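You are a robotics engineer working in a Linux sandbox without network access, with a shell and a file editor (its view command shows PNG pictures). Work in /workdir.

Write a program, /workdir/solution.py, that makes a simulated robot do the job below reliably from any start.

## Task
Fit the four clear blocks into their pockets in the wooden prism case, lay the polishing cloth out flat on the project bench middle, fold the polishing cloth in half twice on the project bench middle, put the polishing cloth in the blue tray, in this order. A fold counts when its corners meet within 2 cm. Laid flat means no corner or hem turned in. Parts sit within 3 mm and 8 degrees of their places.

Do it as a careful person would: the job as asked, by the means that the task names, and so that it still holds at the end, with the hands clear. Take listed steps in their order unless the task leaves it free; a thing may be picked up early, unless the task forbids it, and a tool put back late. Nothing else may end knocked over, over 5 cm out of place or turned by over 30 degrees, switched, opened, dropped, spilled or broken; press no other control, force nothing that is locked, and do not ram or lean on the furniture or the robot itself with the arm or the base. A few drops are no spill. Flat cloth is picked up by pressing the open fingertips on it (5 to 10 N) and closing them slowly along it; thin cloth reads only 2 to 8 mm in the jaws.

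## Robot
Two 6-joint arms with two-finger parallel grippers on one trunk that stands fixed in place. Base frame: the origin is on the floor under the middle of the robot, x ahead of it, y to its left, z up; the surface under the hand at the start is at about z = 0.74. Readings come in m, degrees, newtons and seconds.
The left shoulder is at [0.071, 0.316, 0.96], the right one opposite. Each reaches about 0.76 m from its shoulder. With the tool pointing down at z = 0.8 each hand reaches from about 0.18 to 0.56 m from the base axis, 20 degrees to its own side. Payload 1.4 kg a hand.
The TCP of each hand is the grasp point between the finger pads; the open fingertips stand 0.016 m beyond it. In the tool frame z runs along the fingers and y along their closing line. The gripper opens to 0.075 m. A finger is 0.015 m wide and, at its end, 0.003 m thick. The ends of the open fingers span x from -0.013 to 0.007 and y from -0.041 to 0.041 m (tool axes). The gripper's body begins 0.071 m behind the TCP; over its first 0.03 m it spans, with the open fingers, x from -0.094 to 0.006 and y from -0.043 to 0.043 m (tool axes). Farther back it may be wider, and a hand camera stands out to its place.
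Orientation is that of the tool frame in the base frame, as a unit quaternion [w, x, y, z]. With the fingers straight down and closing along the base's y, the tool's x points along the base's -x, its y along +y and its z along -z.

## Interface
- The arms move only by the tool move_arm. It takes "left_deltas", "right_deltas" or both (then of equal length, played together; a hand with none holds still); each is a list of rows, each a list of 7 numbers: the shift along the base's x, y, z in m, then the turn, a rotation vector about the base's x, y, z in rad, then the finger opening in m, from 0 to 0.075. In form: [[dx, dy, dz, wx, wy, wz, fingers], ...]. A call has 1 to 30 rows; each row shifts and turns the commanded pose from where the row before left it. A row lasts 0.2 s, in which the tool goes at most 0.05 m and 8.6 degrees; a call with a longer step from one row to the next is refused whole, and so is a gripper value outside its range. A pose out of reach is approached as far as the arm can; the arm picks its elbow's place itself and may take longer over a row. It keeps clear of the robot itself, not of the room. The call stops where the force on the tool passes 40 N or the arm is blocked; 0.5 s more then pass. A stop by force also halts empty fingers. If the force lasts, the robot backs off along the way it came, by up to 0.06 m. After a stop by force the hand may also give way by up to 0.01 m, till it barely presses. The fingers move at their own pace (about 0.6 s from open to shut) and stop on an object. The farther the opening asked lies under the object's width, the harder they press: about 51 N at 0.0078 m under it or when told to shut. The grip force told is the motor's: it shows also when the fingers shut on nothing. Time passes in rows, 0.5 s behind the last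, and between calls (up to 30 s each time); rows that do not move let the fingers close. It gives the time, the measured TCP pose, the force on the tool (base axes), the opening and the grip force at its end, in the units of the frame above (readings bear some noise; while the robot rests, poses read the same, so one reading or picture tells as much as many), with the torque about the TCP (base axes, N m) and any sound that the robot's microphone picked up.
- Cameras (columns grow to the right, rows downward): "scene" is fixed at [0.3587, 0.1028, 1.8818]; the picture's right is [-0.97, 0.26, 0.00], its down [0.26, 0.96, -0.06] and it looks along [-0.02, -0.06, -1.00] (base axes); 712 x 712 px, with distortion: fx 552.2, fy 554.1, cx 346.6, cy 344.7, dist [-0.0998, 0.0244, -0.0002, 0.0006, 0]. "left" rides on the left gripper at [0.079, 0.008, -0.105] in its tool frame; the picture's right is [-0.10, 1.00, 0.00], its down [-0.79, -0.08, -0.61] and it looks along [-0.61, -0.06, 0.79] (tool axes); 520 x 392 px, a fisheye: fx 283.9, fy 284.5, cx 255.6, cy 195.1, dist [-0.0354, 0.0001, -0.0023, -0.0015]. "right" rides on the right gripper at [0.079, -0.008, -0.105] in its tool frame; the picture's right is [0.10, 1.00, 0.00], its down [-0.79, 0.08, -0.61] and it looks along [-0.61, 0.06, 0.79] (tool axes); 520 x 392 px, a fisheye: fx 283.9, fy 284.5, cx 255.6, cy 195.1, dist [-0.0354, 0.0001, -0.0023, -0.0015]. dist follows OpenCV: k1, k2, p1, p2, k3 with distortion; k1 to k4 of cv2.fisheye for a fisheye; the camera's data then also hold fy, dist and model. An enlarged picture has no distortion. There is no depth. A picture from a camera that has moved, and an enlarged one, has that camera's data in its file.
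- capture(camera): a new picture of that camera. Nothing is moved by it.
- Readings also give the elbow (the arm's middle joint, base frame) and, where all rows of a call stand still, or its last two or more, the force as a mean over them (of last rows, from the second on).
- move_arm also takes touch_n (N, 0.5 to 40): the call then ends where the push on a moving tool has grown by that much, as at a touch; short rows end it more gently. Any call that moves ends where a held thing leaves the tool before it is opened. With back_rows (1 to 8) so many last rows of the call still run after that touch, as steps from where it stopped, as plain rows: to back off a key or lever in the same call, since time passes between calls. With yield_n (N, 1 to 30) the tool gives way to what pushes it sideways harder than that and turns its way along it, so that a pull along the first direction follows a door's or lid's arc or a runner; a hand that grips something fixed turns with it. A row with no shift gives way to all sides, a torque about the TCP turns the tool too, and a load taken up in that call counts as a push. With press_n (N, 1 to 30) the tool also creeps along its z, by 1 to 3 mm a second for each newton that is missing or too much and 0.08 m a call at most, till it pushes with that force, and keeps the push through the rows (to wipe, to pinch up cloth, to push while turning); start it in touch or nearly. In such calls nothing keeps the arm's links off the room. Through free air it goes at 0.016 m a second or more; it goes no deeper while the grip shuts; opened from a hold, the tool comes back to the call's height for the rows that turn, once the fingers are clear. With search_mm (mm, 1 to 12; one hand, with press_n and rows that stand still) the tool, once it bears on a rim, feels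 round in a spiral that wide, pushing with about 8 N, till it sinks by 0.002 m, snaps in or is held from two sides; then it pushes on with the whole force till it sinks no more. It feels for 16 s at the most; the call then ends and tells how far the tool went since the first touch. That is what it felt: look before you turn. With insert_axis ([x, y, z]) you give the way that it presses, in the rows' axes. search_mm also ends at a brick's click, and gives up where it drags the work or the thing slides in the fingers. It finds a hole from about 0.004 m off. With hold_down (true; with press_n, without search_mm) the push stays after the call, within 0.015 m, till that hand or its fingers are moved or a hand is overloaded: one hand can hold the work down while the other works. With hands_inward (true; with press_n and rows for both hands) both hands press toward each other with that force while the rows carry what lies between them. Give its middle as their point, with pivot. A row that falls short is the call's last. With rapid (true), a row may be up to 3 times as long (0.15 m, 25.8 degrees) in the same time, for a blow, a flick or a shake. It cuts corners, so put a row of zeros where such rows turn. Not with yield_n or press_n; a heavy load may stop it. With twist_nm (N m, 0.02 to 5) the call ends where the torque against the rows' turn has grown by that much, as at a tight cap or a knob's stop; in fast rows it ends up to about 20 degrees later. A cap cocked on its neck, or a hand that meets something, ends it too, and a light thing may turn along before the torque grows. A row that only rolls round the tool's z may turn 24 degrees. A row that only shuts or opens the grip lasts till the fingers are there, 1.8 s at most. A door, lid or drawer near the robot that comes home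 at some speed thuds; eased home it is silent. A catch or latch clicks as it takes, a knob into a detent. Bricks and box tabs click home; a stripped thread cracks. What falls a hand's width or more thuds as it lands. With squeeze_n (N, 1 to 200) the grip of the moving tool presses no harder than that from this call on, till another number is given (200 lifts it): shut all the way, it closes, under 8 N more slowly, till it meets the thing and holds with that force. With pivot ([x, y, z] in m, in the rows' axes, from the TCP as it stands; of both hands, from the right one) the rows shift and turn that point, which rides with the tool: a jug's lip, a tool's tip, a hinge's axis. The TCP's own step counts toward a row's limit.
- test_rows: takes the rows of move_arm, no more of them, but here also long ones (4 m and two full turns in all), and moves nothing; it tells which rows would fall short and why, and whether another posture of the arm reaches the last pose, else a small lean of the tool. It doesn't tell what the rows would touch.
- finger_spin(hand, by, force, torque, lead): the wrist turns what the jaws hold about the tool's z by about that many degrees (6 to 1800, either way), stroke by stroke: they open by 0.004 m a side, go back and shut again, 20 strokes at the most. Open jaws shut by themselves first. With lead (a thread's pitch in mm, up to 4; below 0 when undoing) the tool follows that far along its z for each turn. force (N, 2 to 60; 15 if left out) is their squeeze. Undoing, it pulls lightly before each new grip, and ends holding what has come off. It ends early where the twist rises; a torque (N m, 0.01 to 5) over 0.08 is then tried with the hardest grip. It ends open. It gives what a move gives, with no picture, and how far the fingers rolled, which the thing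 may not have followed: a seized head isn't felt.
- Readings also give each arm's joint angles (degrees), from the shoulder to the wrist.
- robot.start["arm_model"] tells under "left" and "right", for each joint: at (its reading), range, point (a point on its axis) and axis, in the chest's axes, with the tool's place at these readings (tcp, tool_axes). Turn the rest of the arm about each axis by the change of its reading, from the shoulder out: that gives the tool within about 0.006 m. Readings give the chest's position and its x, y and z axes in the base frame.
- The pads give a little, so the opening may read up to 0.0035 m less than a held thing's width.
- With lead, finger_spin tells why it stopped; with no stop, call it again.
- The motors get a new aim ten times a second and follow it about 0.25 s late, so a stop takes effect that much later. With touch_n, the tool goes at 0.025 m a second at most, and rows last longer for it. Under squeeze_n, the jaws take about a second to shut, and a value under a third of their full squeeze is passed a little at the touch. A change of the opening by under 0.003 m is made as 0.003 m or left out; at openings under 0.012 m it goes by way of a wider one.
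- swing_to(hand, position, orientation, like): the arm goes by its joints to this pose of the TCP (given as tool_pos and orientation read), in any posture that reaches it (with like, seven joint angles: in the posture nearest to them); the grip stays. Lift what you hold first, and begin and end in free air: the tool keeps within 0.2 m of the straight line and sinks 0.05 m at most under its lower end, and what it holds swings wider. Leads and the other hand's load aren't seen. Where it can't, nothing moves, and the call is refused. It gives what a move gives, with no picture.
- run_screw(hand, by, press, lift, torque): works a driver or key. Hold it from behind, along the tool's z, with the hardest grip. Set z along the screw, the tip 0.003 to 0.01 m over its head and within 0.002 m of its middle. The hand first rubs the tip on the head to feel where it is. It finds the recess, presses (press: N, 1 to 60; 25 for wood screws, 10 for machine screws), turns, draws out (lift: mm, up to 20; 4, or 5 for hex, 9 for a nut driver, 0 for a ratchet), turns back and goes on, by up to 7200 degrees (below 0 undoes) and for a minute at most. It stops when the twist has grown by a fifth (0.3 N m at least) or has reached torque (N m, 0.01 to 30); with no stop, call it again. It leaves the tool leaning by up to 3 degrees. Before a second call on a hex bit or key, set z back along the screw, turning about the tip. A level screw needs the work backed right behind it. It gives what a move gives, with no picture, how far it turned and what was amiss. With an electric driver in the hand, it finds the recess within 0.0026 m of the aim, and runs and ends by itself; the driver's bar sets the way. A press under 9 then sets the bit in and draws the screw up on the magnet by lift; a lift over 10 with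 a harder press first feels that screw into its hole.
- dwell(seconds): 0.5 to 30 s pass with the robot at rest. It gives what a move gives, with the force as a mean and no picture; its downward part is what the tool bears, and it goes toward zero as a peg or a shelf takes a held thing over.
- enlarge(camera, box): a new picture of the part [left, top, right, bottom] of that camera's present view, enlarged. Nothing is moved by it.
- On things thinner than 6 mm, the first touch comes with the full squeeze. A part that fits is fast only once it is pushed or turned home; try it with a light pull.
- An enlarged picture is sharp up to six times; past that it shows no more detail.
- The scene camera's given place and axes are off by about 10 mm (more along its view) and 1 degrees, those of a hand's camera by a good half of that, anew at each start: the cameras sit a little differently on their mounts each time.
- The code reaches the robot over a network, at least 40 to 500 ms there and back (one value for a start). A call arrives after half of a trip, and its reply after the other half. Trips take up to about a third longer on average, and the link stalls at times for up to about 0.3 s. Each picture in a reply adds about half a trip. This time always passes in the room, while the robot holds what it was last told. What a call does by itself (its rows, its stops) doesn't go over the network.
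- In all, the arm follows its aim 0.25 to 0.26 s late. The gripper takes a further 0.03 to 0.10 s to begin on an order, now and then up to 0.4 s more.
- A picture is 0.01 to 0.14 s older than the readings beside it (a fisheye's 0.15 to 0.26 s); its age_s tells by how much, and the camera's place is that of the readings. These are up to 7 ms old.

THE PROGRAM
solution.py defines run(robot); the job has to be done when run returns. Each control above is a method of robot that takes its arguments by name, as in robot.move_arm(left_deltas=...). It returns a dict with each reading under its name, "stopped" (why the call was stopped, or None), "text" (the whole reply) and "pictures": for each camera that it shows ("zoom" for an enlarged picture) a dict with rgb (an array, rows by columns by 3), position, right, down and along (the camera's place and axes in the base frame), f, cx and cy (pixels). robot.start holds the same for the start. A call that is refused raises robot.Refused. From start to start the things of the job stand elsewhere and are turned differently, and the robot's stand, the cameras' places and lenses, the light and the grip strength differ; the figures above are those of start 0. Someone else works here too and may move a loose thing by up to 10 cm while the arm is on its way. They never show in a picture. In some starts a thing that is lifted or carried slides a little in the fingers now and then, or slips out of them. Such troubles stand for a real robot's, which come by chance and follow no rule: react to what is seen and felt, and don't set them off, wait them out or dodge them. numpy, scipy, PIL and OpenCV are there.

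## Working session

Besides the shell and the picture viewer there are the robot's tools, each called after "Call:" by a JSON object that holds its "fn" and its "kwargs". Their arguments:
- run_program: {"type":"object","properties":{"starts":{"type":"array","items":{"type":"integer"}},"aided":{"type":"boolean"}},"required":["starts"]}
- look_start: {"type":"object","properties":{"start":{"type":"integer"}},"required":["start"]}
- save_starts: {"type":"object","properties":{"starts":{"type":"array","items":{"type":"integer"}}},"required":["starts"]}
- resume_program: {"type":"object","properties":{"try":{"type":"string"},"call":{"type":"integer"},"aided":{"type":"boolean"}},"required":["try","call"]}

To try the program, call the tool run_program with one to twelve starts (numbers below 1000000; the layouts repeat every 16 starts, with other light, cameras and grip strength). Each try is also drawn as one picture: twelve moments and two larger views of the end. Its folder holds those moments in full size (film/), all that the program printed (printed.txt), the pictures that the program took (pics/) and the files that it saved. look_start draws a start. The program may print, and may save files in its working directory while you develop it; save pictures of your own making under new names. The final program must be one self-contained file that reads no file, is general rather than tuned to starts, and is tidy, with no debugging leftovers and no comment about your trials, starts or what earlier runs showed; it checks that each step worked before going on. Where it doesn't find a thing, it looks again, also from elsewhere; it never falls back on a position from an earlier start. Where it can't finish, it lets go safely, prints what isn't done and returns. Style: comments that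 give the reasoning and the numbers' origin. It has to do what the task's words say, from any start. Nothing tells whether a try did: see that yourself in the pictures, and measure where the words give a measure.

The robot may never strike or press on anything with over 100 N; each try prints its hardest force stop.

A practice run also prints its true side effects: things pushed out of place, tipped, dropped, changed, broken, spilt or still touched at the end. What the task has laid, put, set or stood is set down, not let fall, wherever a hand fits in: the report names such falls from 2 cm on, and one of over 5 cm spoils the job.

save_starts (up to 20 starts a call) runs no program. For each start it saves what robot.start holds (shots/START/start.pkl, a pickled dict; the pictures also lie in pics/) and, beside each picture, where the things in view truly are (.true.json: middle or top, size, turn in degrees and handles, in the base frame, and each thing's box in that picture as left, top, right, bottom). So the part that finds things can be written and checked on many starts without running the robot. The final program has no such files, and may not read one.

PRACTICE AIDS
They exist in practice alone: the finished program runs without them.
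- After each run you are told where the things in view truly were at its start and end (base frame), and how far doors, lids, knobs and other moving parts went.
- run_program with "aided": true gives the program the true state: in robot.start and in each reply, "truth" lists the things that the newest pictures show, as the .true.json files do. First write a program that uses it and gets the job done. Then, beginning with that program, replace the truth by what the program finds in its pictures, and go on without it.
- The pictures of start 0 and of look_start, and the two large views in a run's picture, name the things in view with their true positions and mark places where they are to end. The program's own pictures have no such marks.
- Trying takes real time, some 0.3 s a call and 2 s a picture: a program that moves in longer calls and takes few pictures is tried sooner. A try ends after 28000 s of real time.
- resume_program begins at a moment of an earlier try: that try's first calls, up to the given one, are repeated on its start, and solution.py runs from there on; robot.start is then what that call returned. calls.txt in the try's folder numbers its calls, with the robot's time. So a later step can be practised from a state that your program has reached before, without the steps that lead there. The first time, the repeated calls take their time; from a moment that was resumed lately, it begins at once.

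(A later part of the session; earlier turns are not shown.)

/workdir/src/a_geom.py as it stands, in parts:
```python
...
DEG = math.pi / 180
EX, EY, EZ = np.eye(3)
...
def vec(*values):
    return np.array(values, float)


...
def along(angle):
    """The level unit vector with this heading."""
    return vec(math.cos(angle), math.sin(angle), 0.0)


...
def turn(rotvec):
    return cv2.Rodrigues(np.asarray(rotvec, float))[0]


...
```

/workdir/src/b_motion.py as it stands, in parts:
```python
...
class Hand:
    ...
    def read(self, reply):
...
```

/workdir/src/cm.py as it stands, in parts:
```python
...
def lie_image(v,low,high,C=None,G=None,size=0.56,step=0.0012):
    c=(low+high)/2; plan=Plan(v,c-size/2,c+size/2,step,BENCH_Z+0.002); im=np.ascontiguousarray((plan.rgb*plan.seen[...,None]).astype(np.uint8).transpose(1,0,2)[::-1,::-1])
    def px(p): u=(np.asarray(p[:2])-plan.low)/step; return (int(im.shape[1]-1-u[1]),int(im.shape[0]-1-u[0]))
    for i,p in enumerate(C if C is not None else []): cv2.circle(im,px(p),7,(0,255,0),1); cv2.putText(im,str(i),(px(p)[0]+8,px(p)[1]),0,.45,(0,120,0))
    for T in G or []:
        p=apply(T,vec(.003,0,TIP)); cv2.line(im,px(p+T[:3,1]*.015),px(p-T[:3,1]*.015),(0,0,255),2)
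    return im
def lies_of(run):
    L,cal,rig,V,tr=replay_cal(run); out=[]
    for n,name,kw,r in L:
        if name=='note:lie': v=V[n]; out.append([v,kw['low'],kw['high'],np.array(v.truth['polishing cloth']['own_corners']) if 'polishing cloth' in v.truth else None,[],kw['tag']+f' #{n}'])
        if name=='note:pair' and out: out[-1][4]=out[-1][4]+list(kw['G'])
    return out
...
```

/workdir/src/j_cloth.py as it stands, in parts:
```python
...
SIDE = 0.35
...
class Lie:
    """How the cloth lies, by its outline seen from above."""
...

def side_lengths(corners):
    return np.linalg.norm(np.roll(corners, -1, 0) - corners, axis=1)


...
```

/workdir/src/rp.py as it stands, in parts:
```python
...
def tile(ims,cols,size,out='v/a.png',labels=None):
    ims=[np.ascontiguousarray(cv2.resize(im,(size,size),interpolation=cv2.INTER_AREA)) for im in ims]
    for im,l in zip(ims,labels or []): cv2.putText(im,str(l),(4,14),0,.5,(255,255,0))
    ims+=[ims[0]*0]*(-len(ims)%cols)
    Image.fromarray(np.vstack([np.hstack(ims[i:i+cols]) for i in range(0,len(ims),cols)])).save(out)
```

View /workdir/v/a.png

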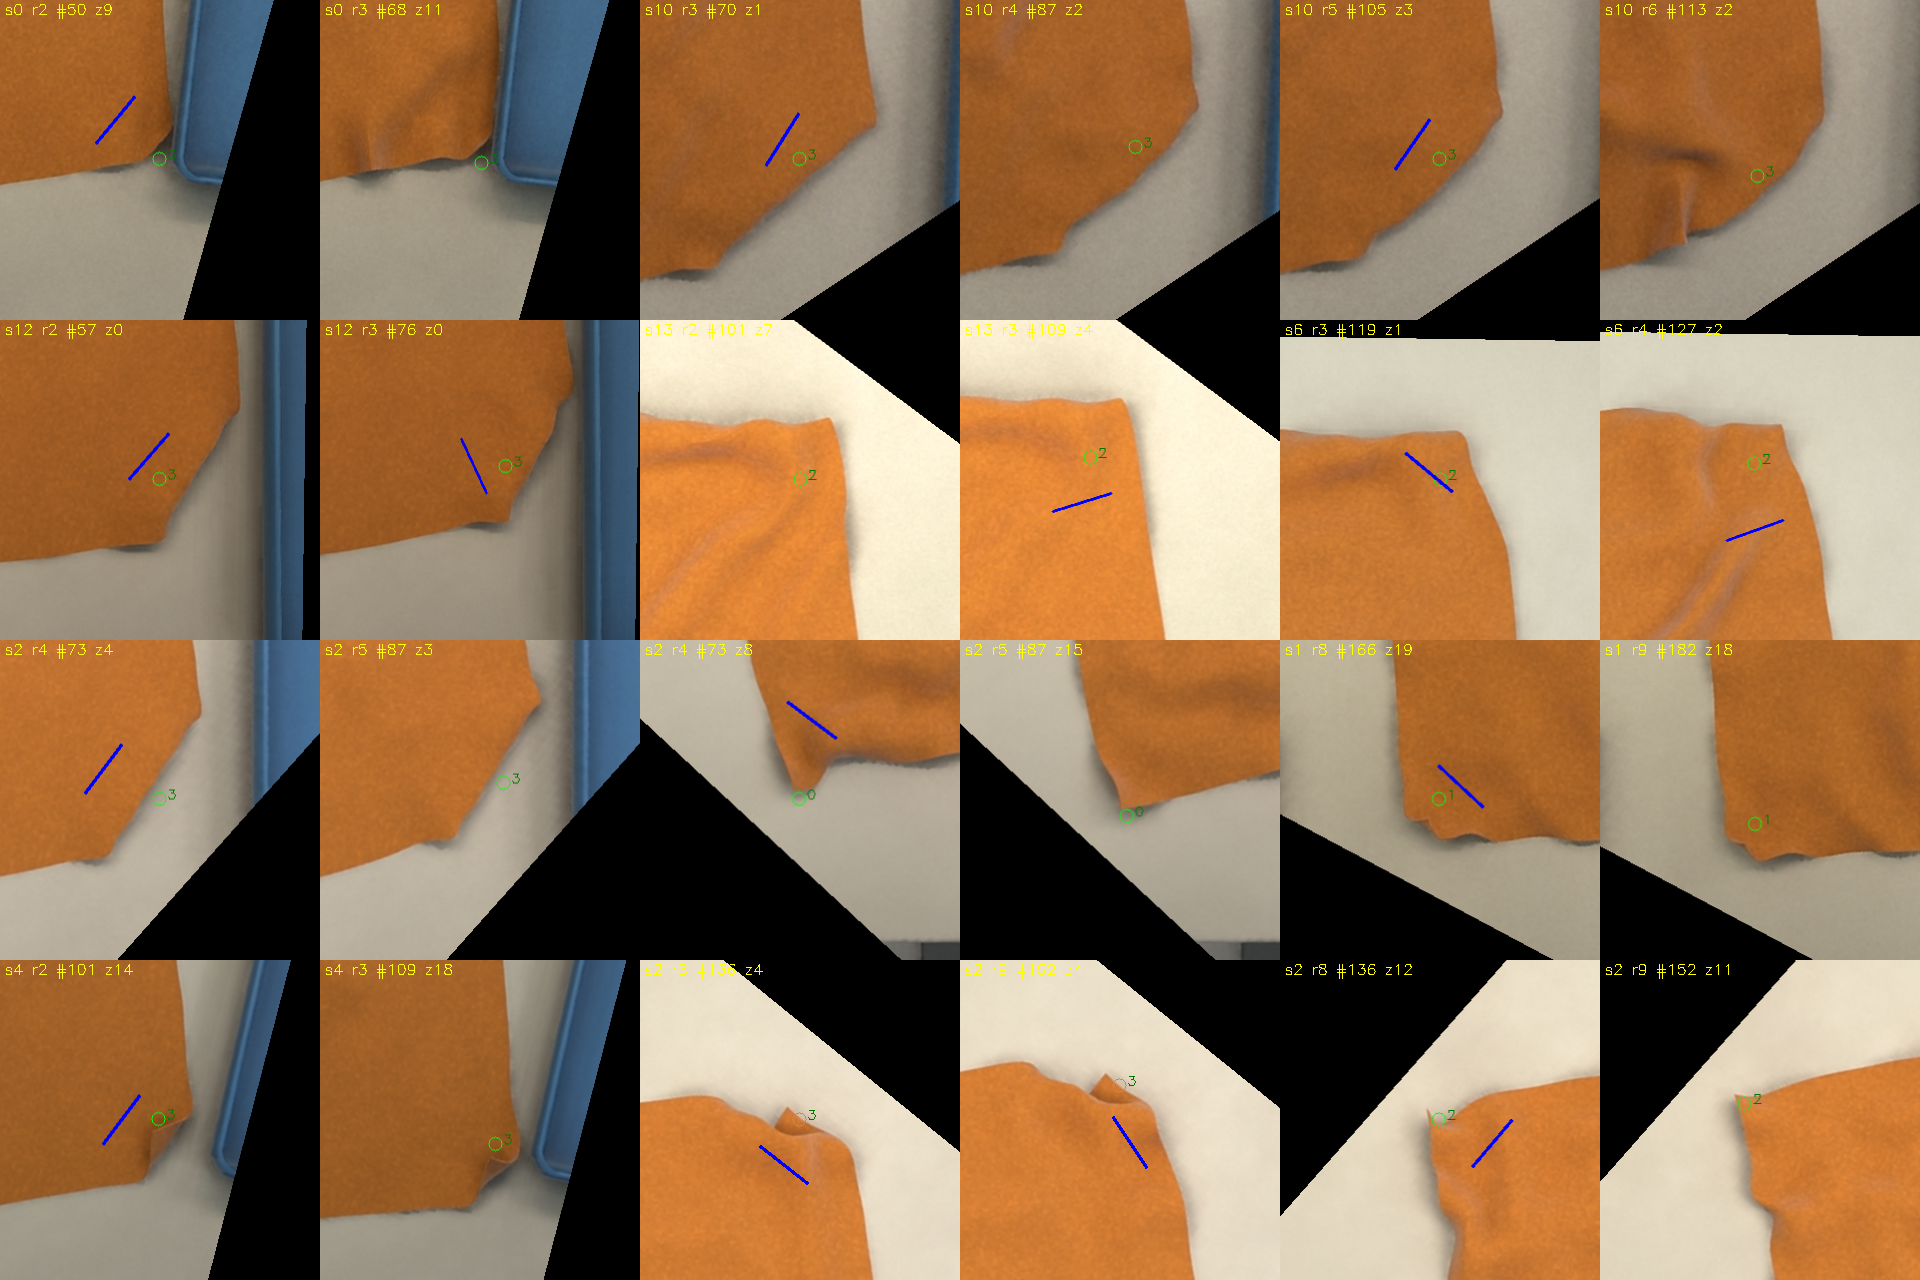

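```bash
cd /workdir; for s in 0 1 2 3 5 7 9 10 12 4 6 13; do python3 - <<E
import os,time,glob
d='/workdir/runs/043_start$s'; f=sorted(glob.glob(d+'/pics/*.png')); print($s,len(f),time.strftime('%H:%M:%S',time.gmtime(min(map(os.path.getmtime,f)))),time.strftime('%H:%M:%S',time.gmtime(max(map(os.path.getmtime,f)))), open(d+'/calls.txt').read().strip().split('\n')[-1][:60])
E
done; cat src/e_room.py | head -150; cat src/h_setup.py
```

```text
0 33 00:00:00 00:00:00 177 541.1 s move_arm
1 38 00:00:00 00:00:00 195 629.5 s move_arm
2 34 00:00:00 00:00:00 163 573.0 s move_arm
3 35 00:00:00 00:00:00 164 484.1 s move_arm
5 37 00:00:00 00:00:00 120 352.3 s enlarge
7 39 00:00:00 00:00:00 181 495.3 s move_arm
9 33 00:00:00 00:00:00 186 604.0 s move_arm
10 35 00:00:00 00:00:00 172 528.5 s move_arm
12 35 00:00:00 00:00:00 172 521.7 s move_arm
4 59 00:00:00 00:00:00 229 620.1 s move_arm
6 61 00:00:00 00:00:00 211 601.1 s move_arm
13 62 00:00:00 00:00:00 225 603.8 s move_arm


# ---------------------------------------------------------------------------
# Keeping clear of the room
# ---------------------------------------------------------------------------

class Room:
    """The bench, the wall at its left end, and what stands on the bench, as prisms by name."""

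    def __init__(self, front, left):
        self.front, self.left = front, left
        self.things = {}

    def clearance(self, points, ignore=(), bench=True):
        """How far the nearest of the points stays from all that (3 cm counts as far)."""
        shelf = np.maximum(self.front + 0.48 - points[:, 0], BENCH_Z + 0.51 - points[:, 2]).min()
        least = min(0.03, shelf, self.left - 0.01 - points[:, 1].max(), points[:, 2].min() - BENCH_Z if bench else 1)
        low, high = points.min(0) - 0.03, points.max(0) + 0.03
        for name, (prism, T) in self.things.items():
            if name not in ignore and np.all(np.abs(T[:2, 3] - (low + high)[:2] / 2) < (high - low)[:2] / 2 + prism.radius):
                least = min(least, prism.distance(apply(inverse(T), points)).min())
        return least

    def within(self, name, point):
        """How far a point lies inside a thing's outline, seen from above (below 0: outside)."""
        if name not in self.things:
            return -1.0
        prism, T = self.things[name]
        return -outside_by(prism.outline, apply(inverse(T), point))

    def body_clearance(self, hand, T):
        """The same for the hand's body and camera, and for the wrist, which is 9 cm thick."""
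        frames = link_frames(hand.joints(T))
        wrist = np.array([apply(frames[2], JOINT_POINTS[3]), apply(frames[3], JOINT_POINTS[4])]) * vec(1, hand.sign, 1)
        return self.clearance(np.r_[apply(T, HAND_BODY), wrist + 0.045 * EY, wrist - 0.045 * EZ])

    def in_free_air(self, T):
        """Whether the whole hand is a hand's width over the bench, and off the wall."""
        points = apply(T, np.concatenate([HAND_BODY] + fingers_at(OPEN)))
        return points[:, 2].min() > BENCH_Z + 0.095 and points[:, 1].max() < self.left - 0.04


def resting_pose(hand, inward=False):
    """Close to the trunk, where the arm hides nothing in the bench's middle and is out of the other's
    way. Turned inward, the left arm uncovers the board too."""
    side = -hand.sign if inward else hand.sign
    return pose(tool_axes(side * (75 if side < 0 else 55) * DEG), (0.13, hand.shoulder[1] + side * 0.21, 0.98))


def free_way(room, hand, A, B):
    """A way through free air from A to B: direct if that is clear, else by way of a high pose
    in front of the shoulder."""
    for stops in ([B], [pose(tool_axes(-20 * DEG), hand.shoulder + vec(0.28, -0.08, 0)), B]):
        way = []
        for T in stops:
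            way += sweep(hand, way[-1] if way else A, T)
        lowest = min(apply(T, HAND_BODY)[:, 2].min() for T in (A, B))
        farthest = max(apply(T, HAND_BODY)[:, 1].max() for T in (A, B))
        points = np.concatenate([apply(T, HAND_BODY) for T in way])
        if (points[:, 2].min() > min(lowest - 0.01, BENCH_Z + 0.095)
                and points[:, 1].max() < max(farthest + 0.003, room.left - 0.04)):
            break
    return eased(A, way)


def viewpoints_round(room, hand, target, distances):
    """Tool poses in free air from which the hand's camera sees the target."""
    poses = []
    for facing in heading(target - hand.shoulder) + np.arange(-100, 101, 25) * DEG:
        for lean in vec(-35, -15, 5, 25) * DEG:
            for roll in vec(-15, 0, 15) * DEG:
                for distance in distances:
                    T = viewpoint(hand, target, distance, tool_axes(facing, lean) @ turn(EX * roll))
                    if room.in_free_air(T) and hand.reaches(T, margin=5 * DEG):
                        poses.append(T)
    return poses


# ---------------------------------------------------------------------------
# Getting to know the place
# ---------------------------------------------------------------------------

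CASE = CaseShape()
CLOTH_RED = 0.21      # the cloth's redness is 0.43 over the bench's, the sheen on its folds' 0.25, the board's 0.13
THING_NAMES = {CASE: "case", TRAY: "tray", BOARD: "board"}


def blobs_in(mask, least, step):
    """The mask's separate parts of at least this area (m2), the largest first."""
    labels, count = ndimage.label(mask)
    areas = np.bincount(labels.ravel())[1:] * step ** 2
    return [labels == i + 1 for i in np.argsort(-areas) if areas[i] >= least]


def hull_of(points):
    """The anticlockwise convex outline of level points, without its finest corners."""
    hull = cv2.convexHull(np.asarray(points[:, :2], np.float32))
    return cv2.approxPolyDP(hull, 0.002, True)[:, 0].astype(float)


class Place:
    """The robot at its bench: travel through free air, and what the scene camera tells."""

    def __init__(self, rig):
        self.rig = rig
        front, left = find_bench_corner(rig.scene)
        self.room = Room(front, left - 0.04)        # before calibration the wall may be 4 cm nearer

    def travel(self, hand, T, grip=None):
        """Takes a hand to T through free air; says whether it got there."""
        way = free_way(self.room, hand, hand.aim, T)
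        return self.rig.play({hand: way}, None if grip is None else {hand: grip}) is None

    def park(self, board_in_view=False):
        """Takes both hands to their resting poses, the right one first if the left is to turn inward."""
        goals = {hand: resting_pose(hand, board_in_view and hand is self.rig.left) for hand in self.rig.hands[::-1]}
        for attempt in range(3):
            ways = {hand: free_way(self.room, hand, hand.aim, T) for hand, T in goals.items()
                    if np.linalg.norm(gap(hand.aim, T)[:3]) > 0.03}
            if attempt or board_in_view:
                for hand, way in ways.items():
                    self.rig.play({hand: way})
            elif ways:
                self.rig.play(ways)

    def bench_map(self, view, z=BENCH_Z + 0.02):
        """The bench within the arms' reach, as a map, with its log colours less the bare bench's."""
        room = self.room
        plan = Plan(view, (room.front - 0.04, room.left - 1.2), (room.front + 0.66, room.left), 0.002, z)
        logs = np.log(cv2.GaussianBlur(plan.rgb, (0, 0), 1) + 8)
        plan.bare = np.median(logs[plan.seen & (plan.xy[..., 0] > room.front + 0.03)], 0)
        plan.logs = logs - plan.bare
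        return plan

    def find(self, shape, view=None):
        """The case, tray or board by the scene camera: its pose and an enlarged view, or None."""
        view, room = view or self.rig.look(), self.room
        yaws = np.arange(0, {CASE: 360, TRAY: 90, BOARD: 180}[shape], 6) * DEG
        roughs = search_for(view, shape, (room.front - 0.08, room.left - 1.25), (room.front + 0.66, room.left + 0.04), yaws)
        T = max((fit_shape(shape, rough, [view], (0.01, 0.006, 0.004), LEVEL) for rough in roughs[:3]), key=lambda fit: fit[1])[0]
        zoom = self.rig.look(None, ball(T[:3, 3], shape.radius + 0.025))
        T, share = sight(zoom, shape, T, 0.02)
        log('find', THING_NAMES[shape], T[:3, 3], yaw_of(T) / DEG, share)
        return (T, zoom) if share > 0.4 else None

    def enter(self, shape, T):
        """Notes where the case, tray or board stands."""
        T = level_pose(*T[:2, 3], BENCH_Z, yaw_of(T))
        self.room.things[THING_NAMES[shape]] = (CASE.box if shape is CASE else shape, T)
        return T

    def pose_of(self, shape):
        return self.room.things[THING_NAMES[shape]][1]

    def study(self, shape, visits):
        """Sightings of a thing for the calibration; `visits` lists (hand, how many views, from how far).
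        They are taken again if the thing was moved meanwhile."""
        found = self.find(shape) or self.find(shape)
        for _ in range(3):
            if not found:
                break
            T, view = found
            sightings = [(None, view, shape, inverse(view.T) @ T)]
            T = self.enter(shape, T)
            for hand, count, distances in visits:
                poses = viewpoints_round(self.room, hand, T[:3, 3], distances)
                for outlook in spread_out(hand, poses, count) if poses else []:
                    self.travel(hand, outlook)
                    view = self.rig.look(hand)
                    seen, share = sight(view, shape, T, 0.06)
                    if share > 0.6:
                        sightings.append((hand, view, shape, inverse(view.T) @ seen))
                self.park()
            found = self.find(shape)
            if found and np.linalg.norm((found[0] - T)[:2, 3]) < 0.003:
                return sightings
        raise Trouble(f"the {THING_NAMES[shape]} can't be made out")

    def get_ready(self):
        rig, sightings = self.rig, []
        self.park()
        for shape, visits in ((TRAY, [(rig.right, 6, (0.3, 0.38)), (rig.left, 3, (0.32, 0.42))]),
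                              (CASE, [(rig.left, 7, (0.24, 0.3))])):
            sightings += self.study(shape, visits)
            things = {shape: self.pose_of(shape) for _, _, shape, _ in sightings}
            errors = calibrate(rig, things, sightings)
            log('calibrated', len(sightings), (errors * 1e3).round(1))
            for thing, T in things.items():
                self.enter(thing, T)
            self.room.front, self.room.left = find_bench_corner(rig.look())

    def survey(self):
        """With the arms out of the way, notes all that stands on the bench. Gives the bench's map."""
        self.park(board_in_view=True)
        view, things = self.rig.look(), self.room.things
        for shape, name in THING_NAMES.items():
            if name in things and fit_shape(shape, things[name][1], [view], (0.003,), LEVEL * 1e-4)[1] > 0.55:
                continue        # it is where it was
            found = self.find(shape, view)
            if found:
                self.enter(shape, found[0])
        plan = self.bench_map(view)
        red, green, blue = plan.logs.transpose(2, 0, 1)
        plan.taken = plan.covered(apply(self.pose_of(TRAY), at_height(widened(TRAY.outline, 0.006), 0)))
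        case = plan.covered(apply(self.pose_of(CASE), at_height(widened(CASE.box.outline, 0.006), 0)))
        # The cloth is far redder than the bench, and the shirt beside the wall far bluer.
        for name, mask, height in (("cloth", red - green > CLOTH_RED, 0.075), ("shirt", blue - red > 0.55, 0.09)):
            things.pop(name, None)
            for blob in blobs_in(ndimage.binary_opening(mask & ~plan.taken & ~case, iterations=2), 0.002, plan.step)[:1]:
                outline = hull_of(plan.xy[blob])
                things[name] = Prism(outline - outline.mean(0), 0, height), level_pose(*outline.mean(0), BENCH_Z, 0)
                plan.taken |= ndimage.binary_dilation(plan.covered(outline), iterations=5)
        return plan
```

```bash
cd /workdir; head -30 src/a_geom.py; python3 - <<'E'
p='src/j_cloth.py'; s=open(p).read()
s=s.replace('''

def side_lengths(corners):''','''
    def full_square(self):
        """The corners (anticlockwise) of the cloth's full square, laid along as much of the outline as can be."""
        def misfit(placing):
            beyond = np.abs((self.rim[::4] - placing[:2]) @ turn(EZ * placing[2])[:2, :2]).max(1) - SIDE / 2
            return (np.minimum(np.abs(beyond), 0.008) + np.maximum(beyond, 0) / 2).mean()

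        placings = []
        for yaw in np.arange(0, 90, 1.5) * DEG:
            axes = turn(EZ * yaw)[:2, :2]
            flush = np.array([(self.rim @ axes).min(0) + SIDE / 2 + 0.002, (self.rim @ axes).max(0) - SIDE / 2 - 0.002])
            placings += [np.r_[axes @ middle, yaw] for middle in itertools.product(*flush.T)]
        first = min(placings, key=misfit)
        best = minimize(misfit, first, method="Nelder-Mead", options={"initial_simplex": first + np.r_[np.zeros((1, 3)), np.diag([0.003, 0.003, 0.02])]}).x
        return np.array([best[:2] + along(best[2] + angle * DEG)[:2] * SIDE / math.sqrt(2) for angle in (45, 135, 225, 315)])


def side_lengths(corners):''')
open(p,'w').write(s)
E
grep -n "^from\|^import" src/a_geom.py
```

```text
import functools
import itertools
import math
import re
from collections import namedtuple

import cv2
import numpy as np
from scipy import linalg, ndimage
from scipy.optimize import least_squares, linear_sum_assignment
from scipy.spatial.distance import cdist
from scipy.spatial.transform import Rotation

# ---------------------------------------------------------------------------
# Geometry. Poses are 4 x 4 matrices; lengths are in m and angles in rad.
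# ---------------------------------------------------------------------------

DEG = math.pi / 180
EX, EY, EZ = np.eye(3)
BENCH_Z = 0.74        # the bench's top, from the robot's description
TIP = 0.016           # the fingertips stand this far beyond the TCP
OPEN = 0.075          # the widest opening of a gripper


def vec(*values):
    return np.array(values, float)


def unit(v):
    return v / (np.linalg.norm(v) + 1e-12)
1:import functools
2:import itertools
3:import math
4:import re
5:from collections import namedtuple
7:import cv2
8:import numpy as np
9:from scipy import linalg, ndimage
10:from scipy.optimize import least_squares, linear_sum_assignment
11:from scipy.spatial.distance import cdist
12:from scipy.spatial.transform import Rotation
```

```bash
cd /workdir; sed -i 's/from scipy.optimize import least_squares, linear_sum_assignment/from scipy.optimize import least_squares, linear_sum_assignment, minimize/' src/a_geom.py
cd src; cat > z11.py <<'E'
from cm import *
import pickle
out={}
for s in (0,1,2,3,4,5,6,7,9,10,12,13):
    L=lies_of(f'/workdir/runs/043_start{s}'); out[s]=L
ims=[];labels=[]
for s,L in out.items():
    for o in L[2:9:2]:
        try: lie=Lie(o[0],o[1]-.015,o[2]+.015,0.05)
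        except Trouble: continue
        if lie.share<0.75: continue
        t=time.time(); Q=lie.full_square(); t=time.time()-t
        im=lie_image(*o[:4]); c=(o[1]+o[2])/2; low=c-0.28
        px=lambda p:(int(im.shape[1]-1-(p[1]-low[1])/0.0012),int(im.shape[0]-1-(p[0]-low[0])/0.0012))
        cv2.polylines(im,[np.array([px(p) for p in Q])],True,(0,0,255),1)
        ims.append(im); labels.append(f's{s} {o[5][:2]} {(cdist(Q,lie.rim).min(1)*1e3).round().astype(int)}')
print(t)
tile(ims[:40],8,250,'/workdir/v/a.png',labels)
E
python3 z11.py
```

```text
0.05768156051635742
```

View /workdir/v/a.png

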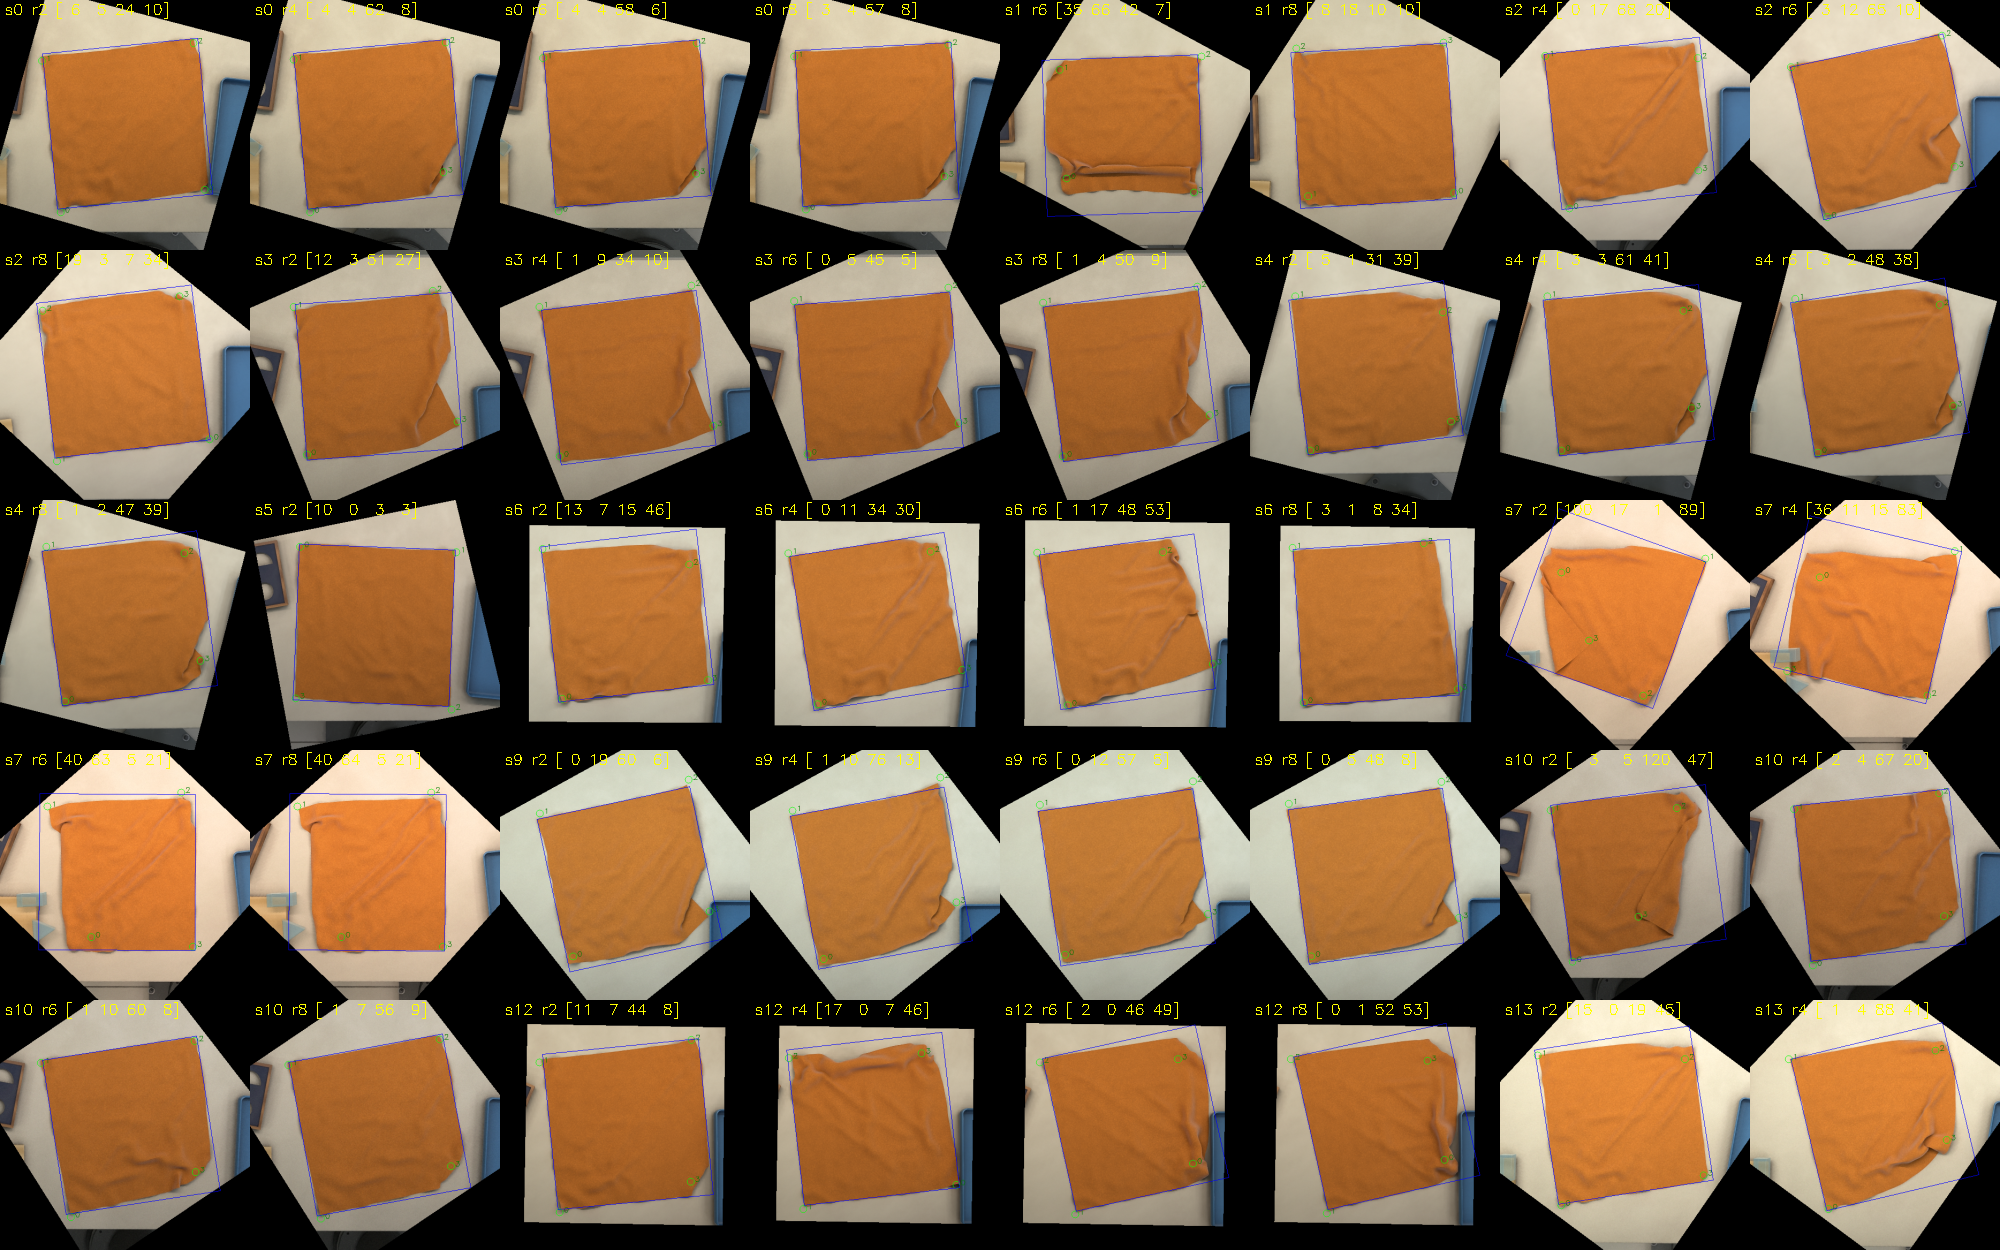

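```bash
cd /workdir/src; cat > z12.py <<'E'
from cm import *
ims=[];labels=[]
for s in (0,2,5,6,13,9):
    L=lies_of(f'/workdir/runs/043_start{s}')
    for j in (0,1):
        o=L[j]; ims.append(lie_image(*o[:5],size=0.34 if j==0 else 0.48,step=0.0007)); labels.append(f's{s} z{((o[3][:,2]-0.74)*1e3).round()}')
        if j==0: print(((o[3]-o[3].mean(0)*vec(1,1,0)-EZ*.74)*1e3).round().tolist())
tile(ims,4,490,'/workdir/v/a.png',labels)
E
python3 z12.py
```

```text
[[-5.0, 101.0, 1.0], [37.0, 22.0, 1.0], [-5.0, -161.0, 1.0], [-29.0, 37.0, 36.0]]
[[-5.0, 101.0, 1.0], [37.0, 22.0, 1.0], [-5.0, -161.0, 1.0], [-29.0, 37.0, 36.0]]
[[-4.0, 126.0, 1.0], [35.0, 46.0, 3.0], [-12.0, -189.0, 21.0], [-18.0, 16.0, 25.0]]
[[-5.0, 101.0, 1.0], [37.0, 22.0, 1.0], [-5.0, -161.0, 1.0], [-28.0, 37.0, 36.0]]
[[-3.0, 100.0, 1.0], [39.0, 21.0, 1.0], [-7.0, -157.0, 1.0], [-28.0, 36.0, 33.0]]
[[-4.0, 101.0, 1.0], [38.0, 22.0, 1.0], [-4.0, -161.0, 1.0], [-28.0, 37.0, 36.0]]
```

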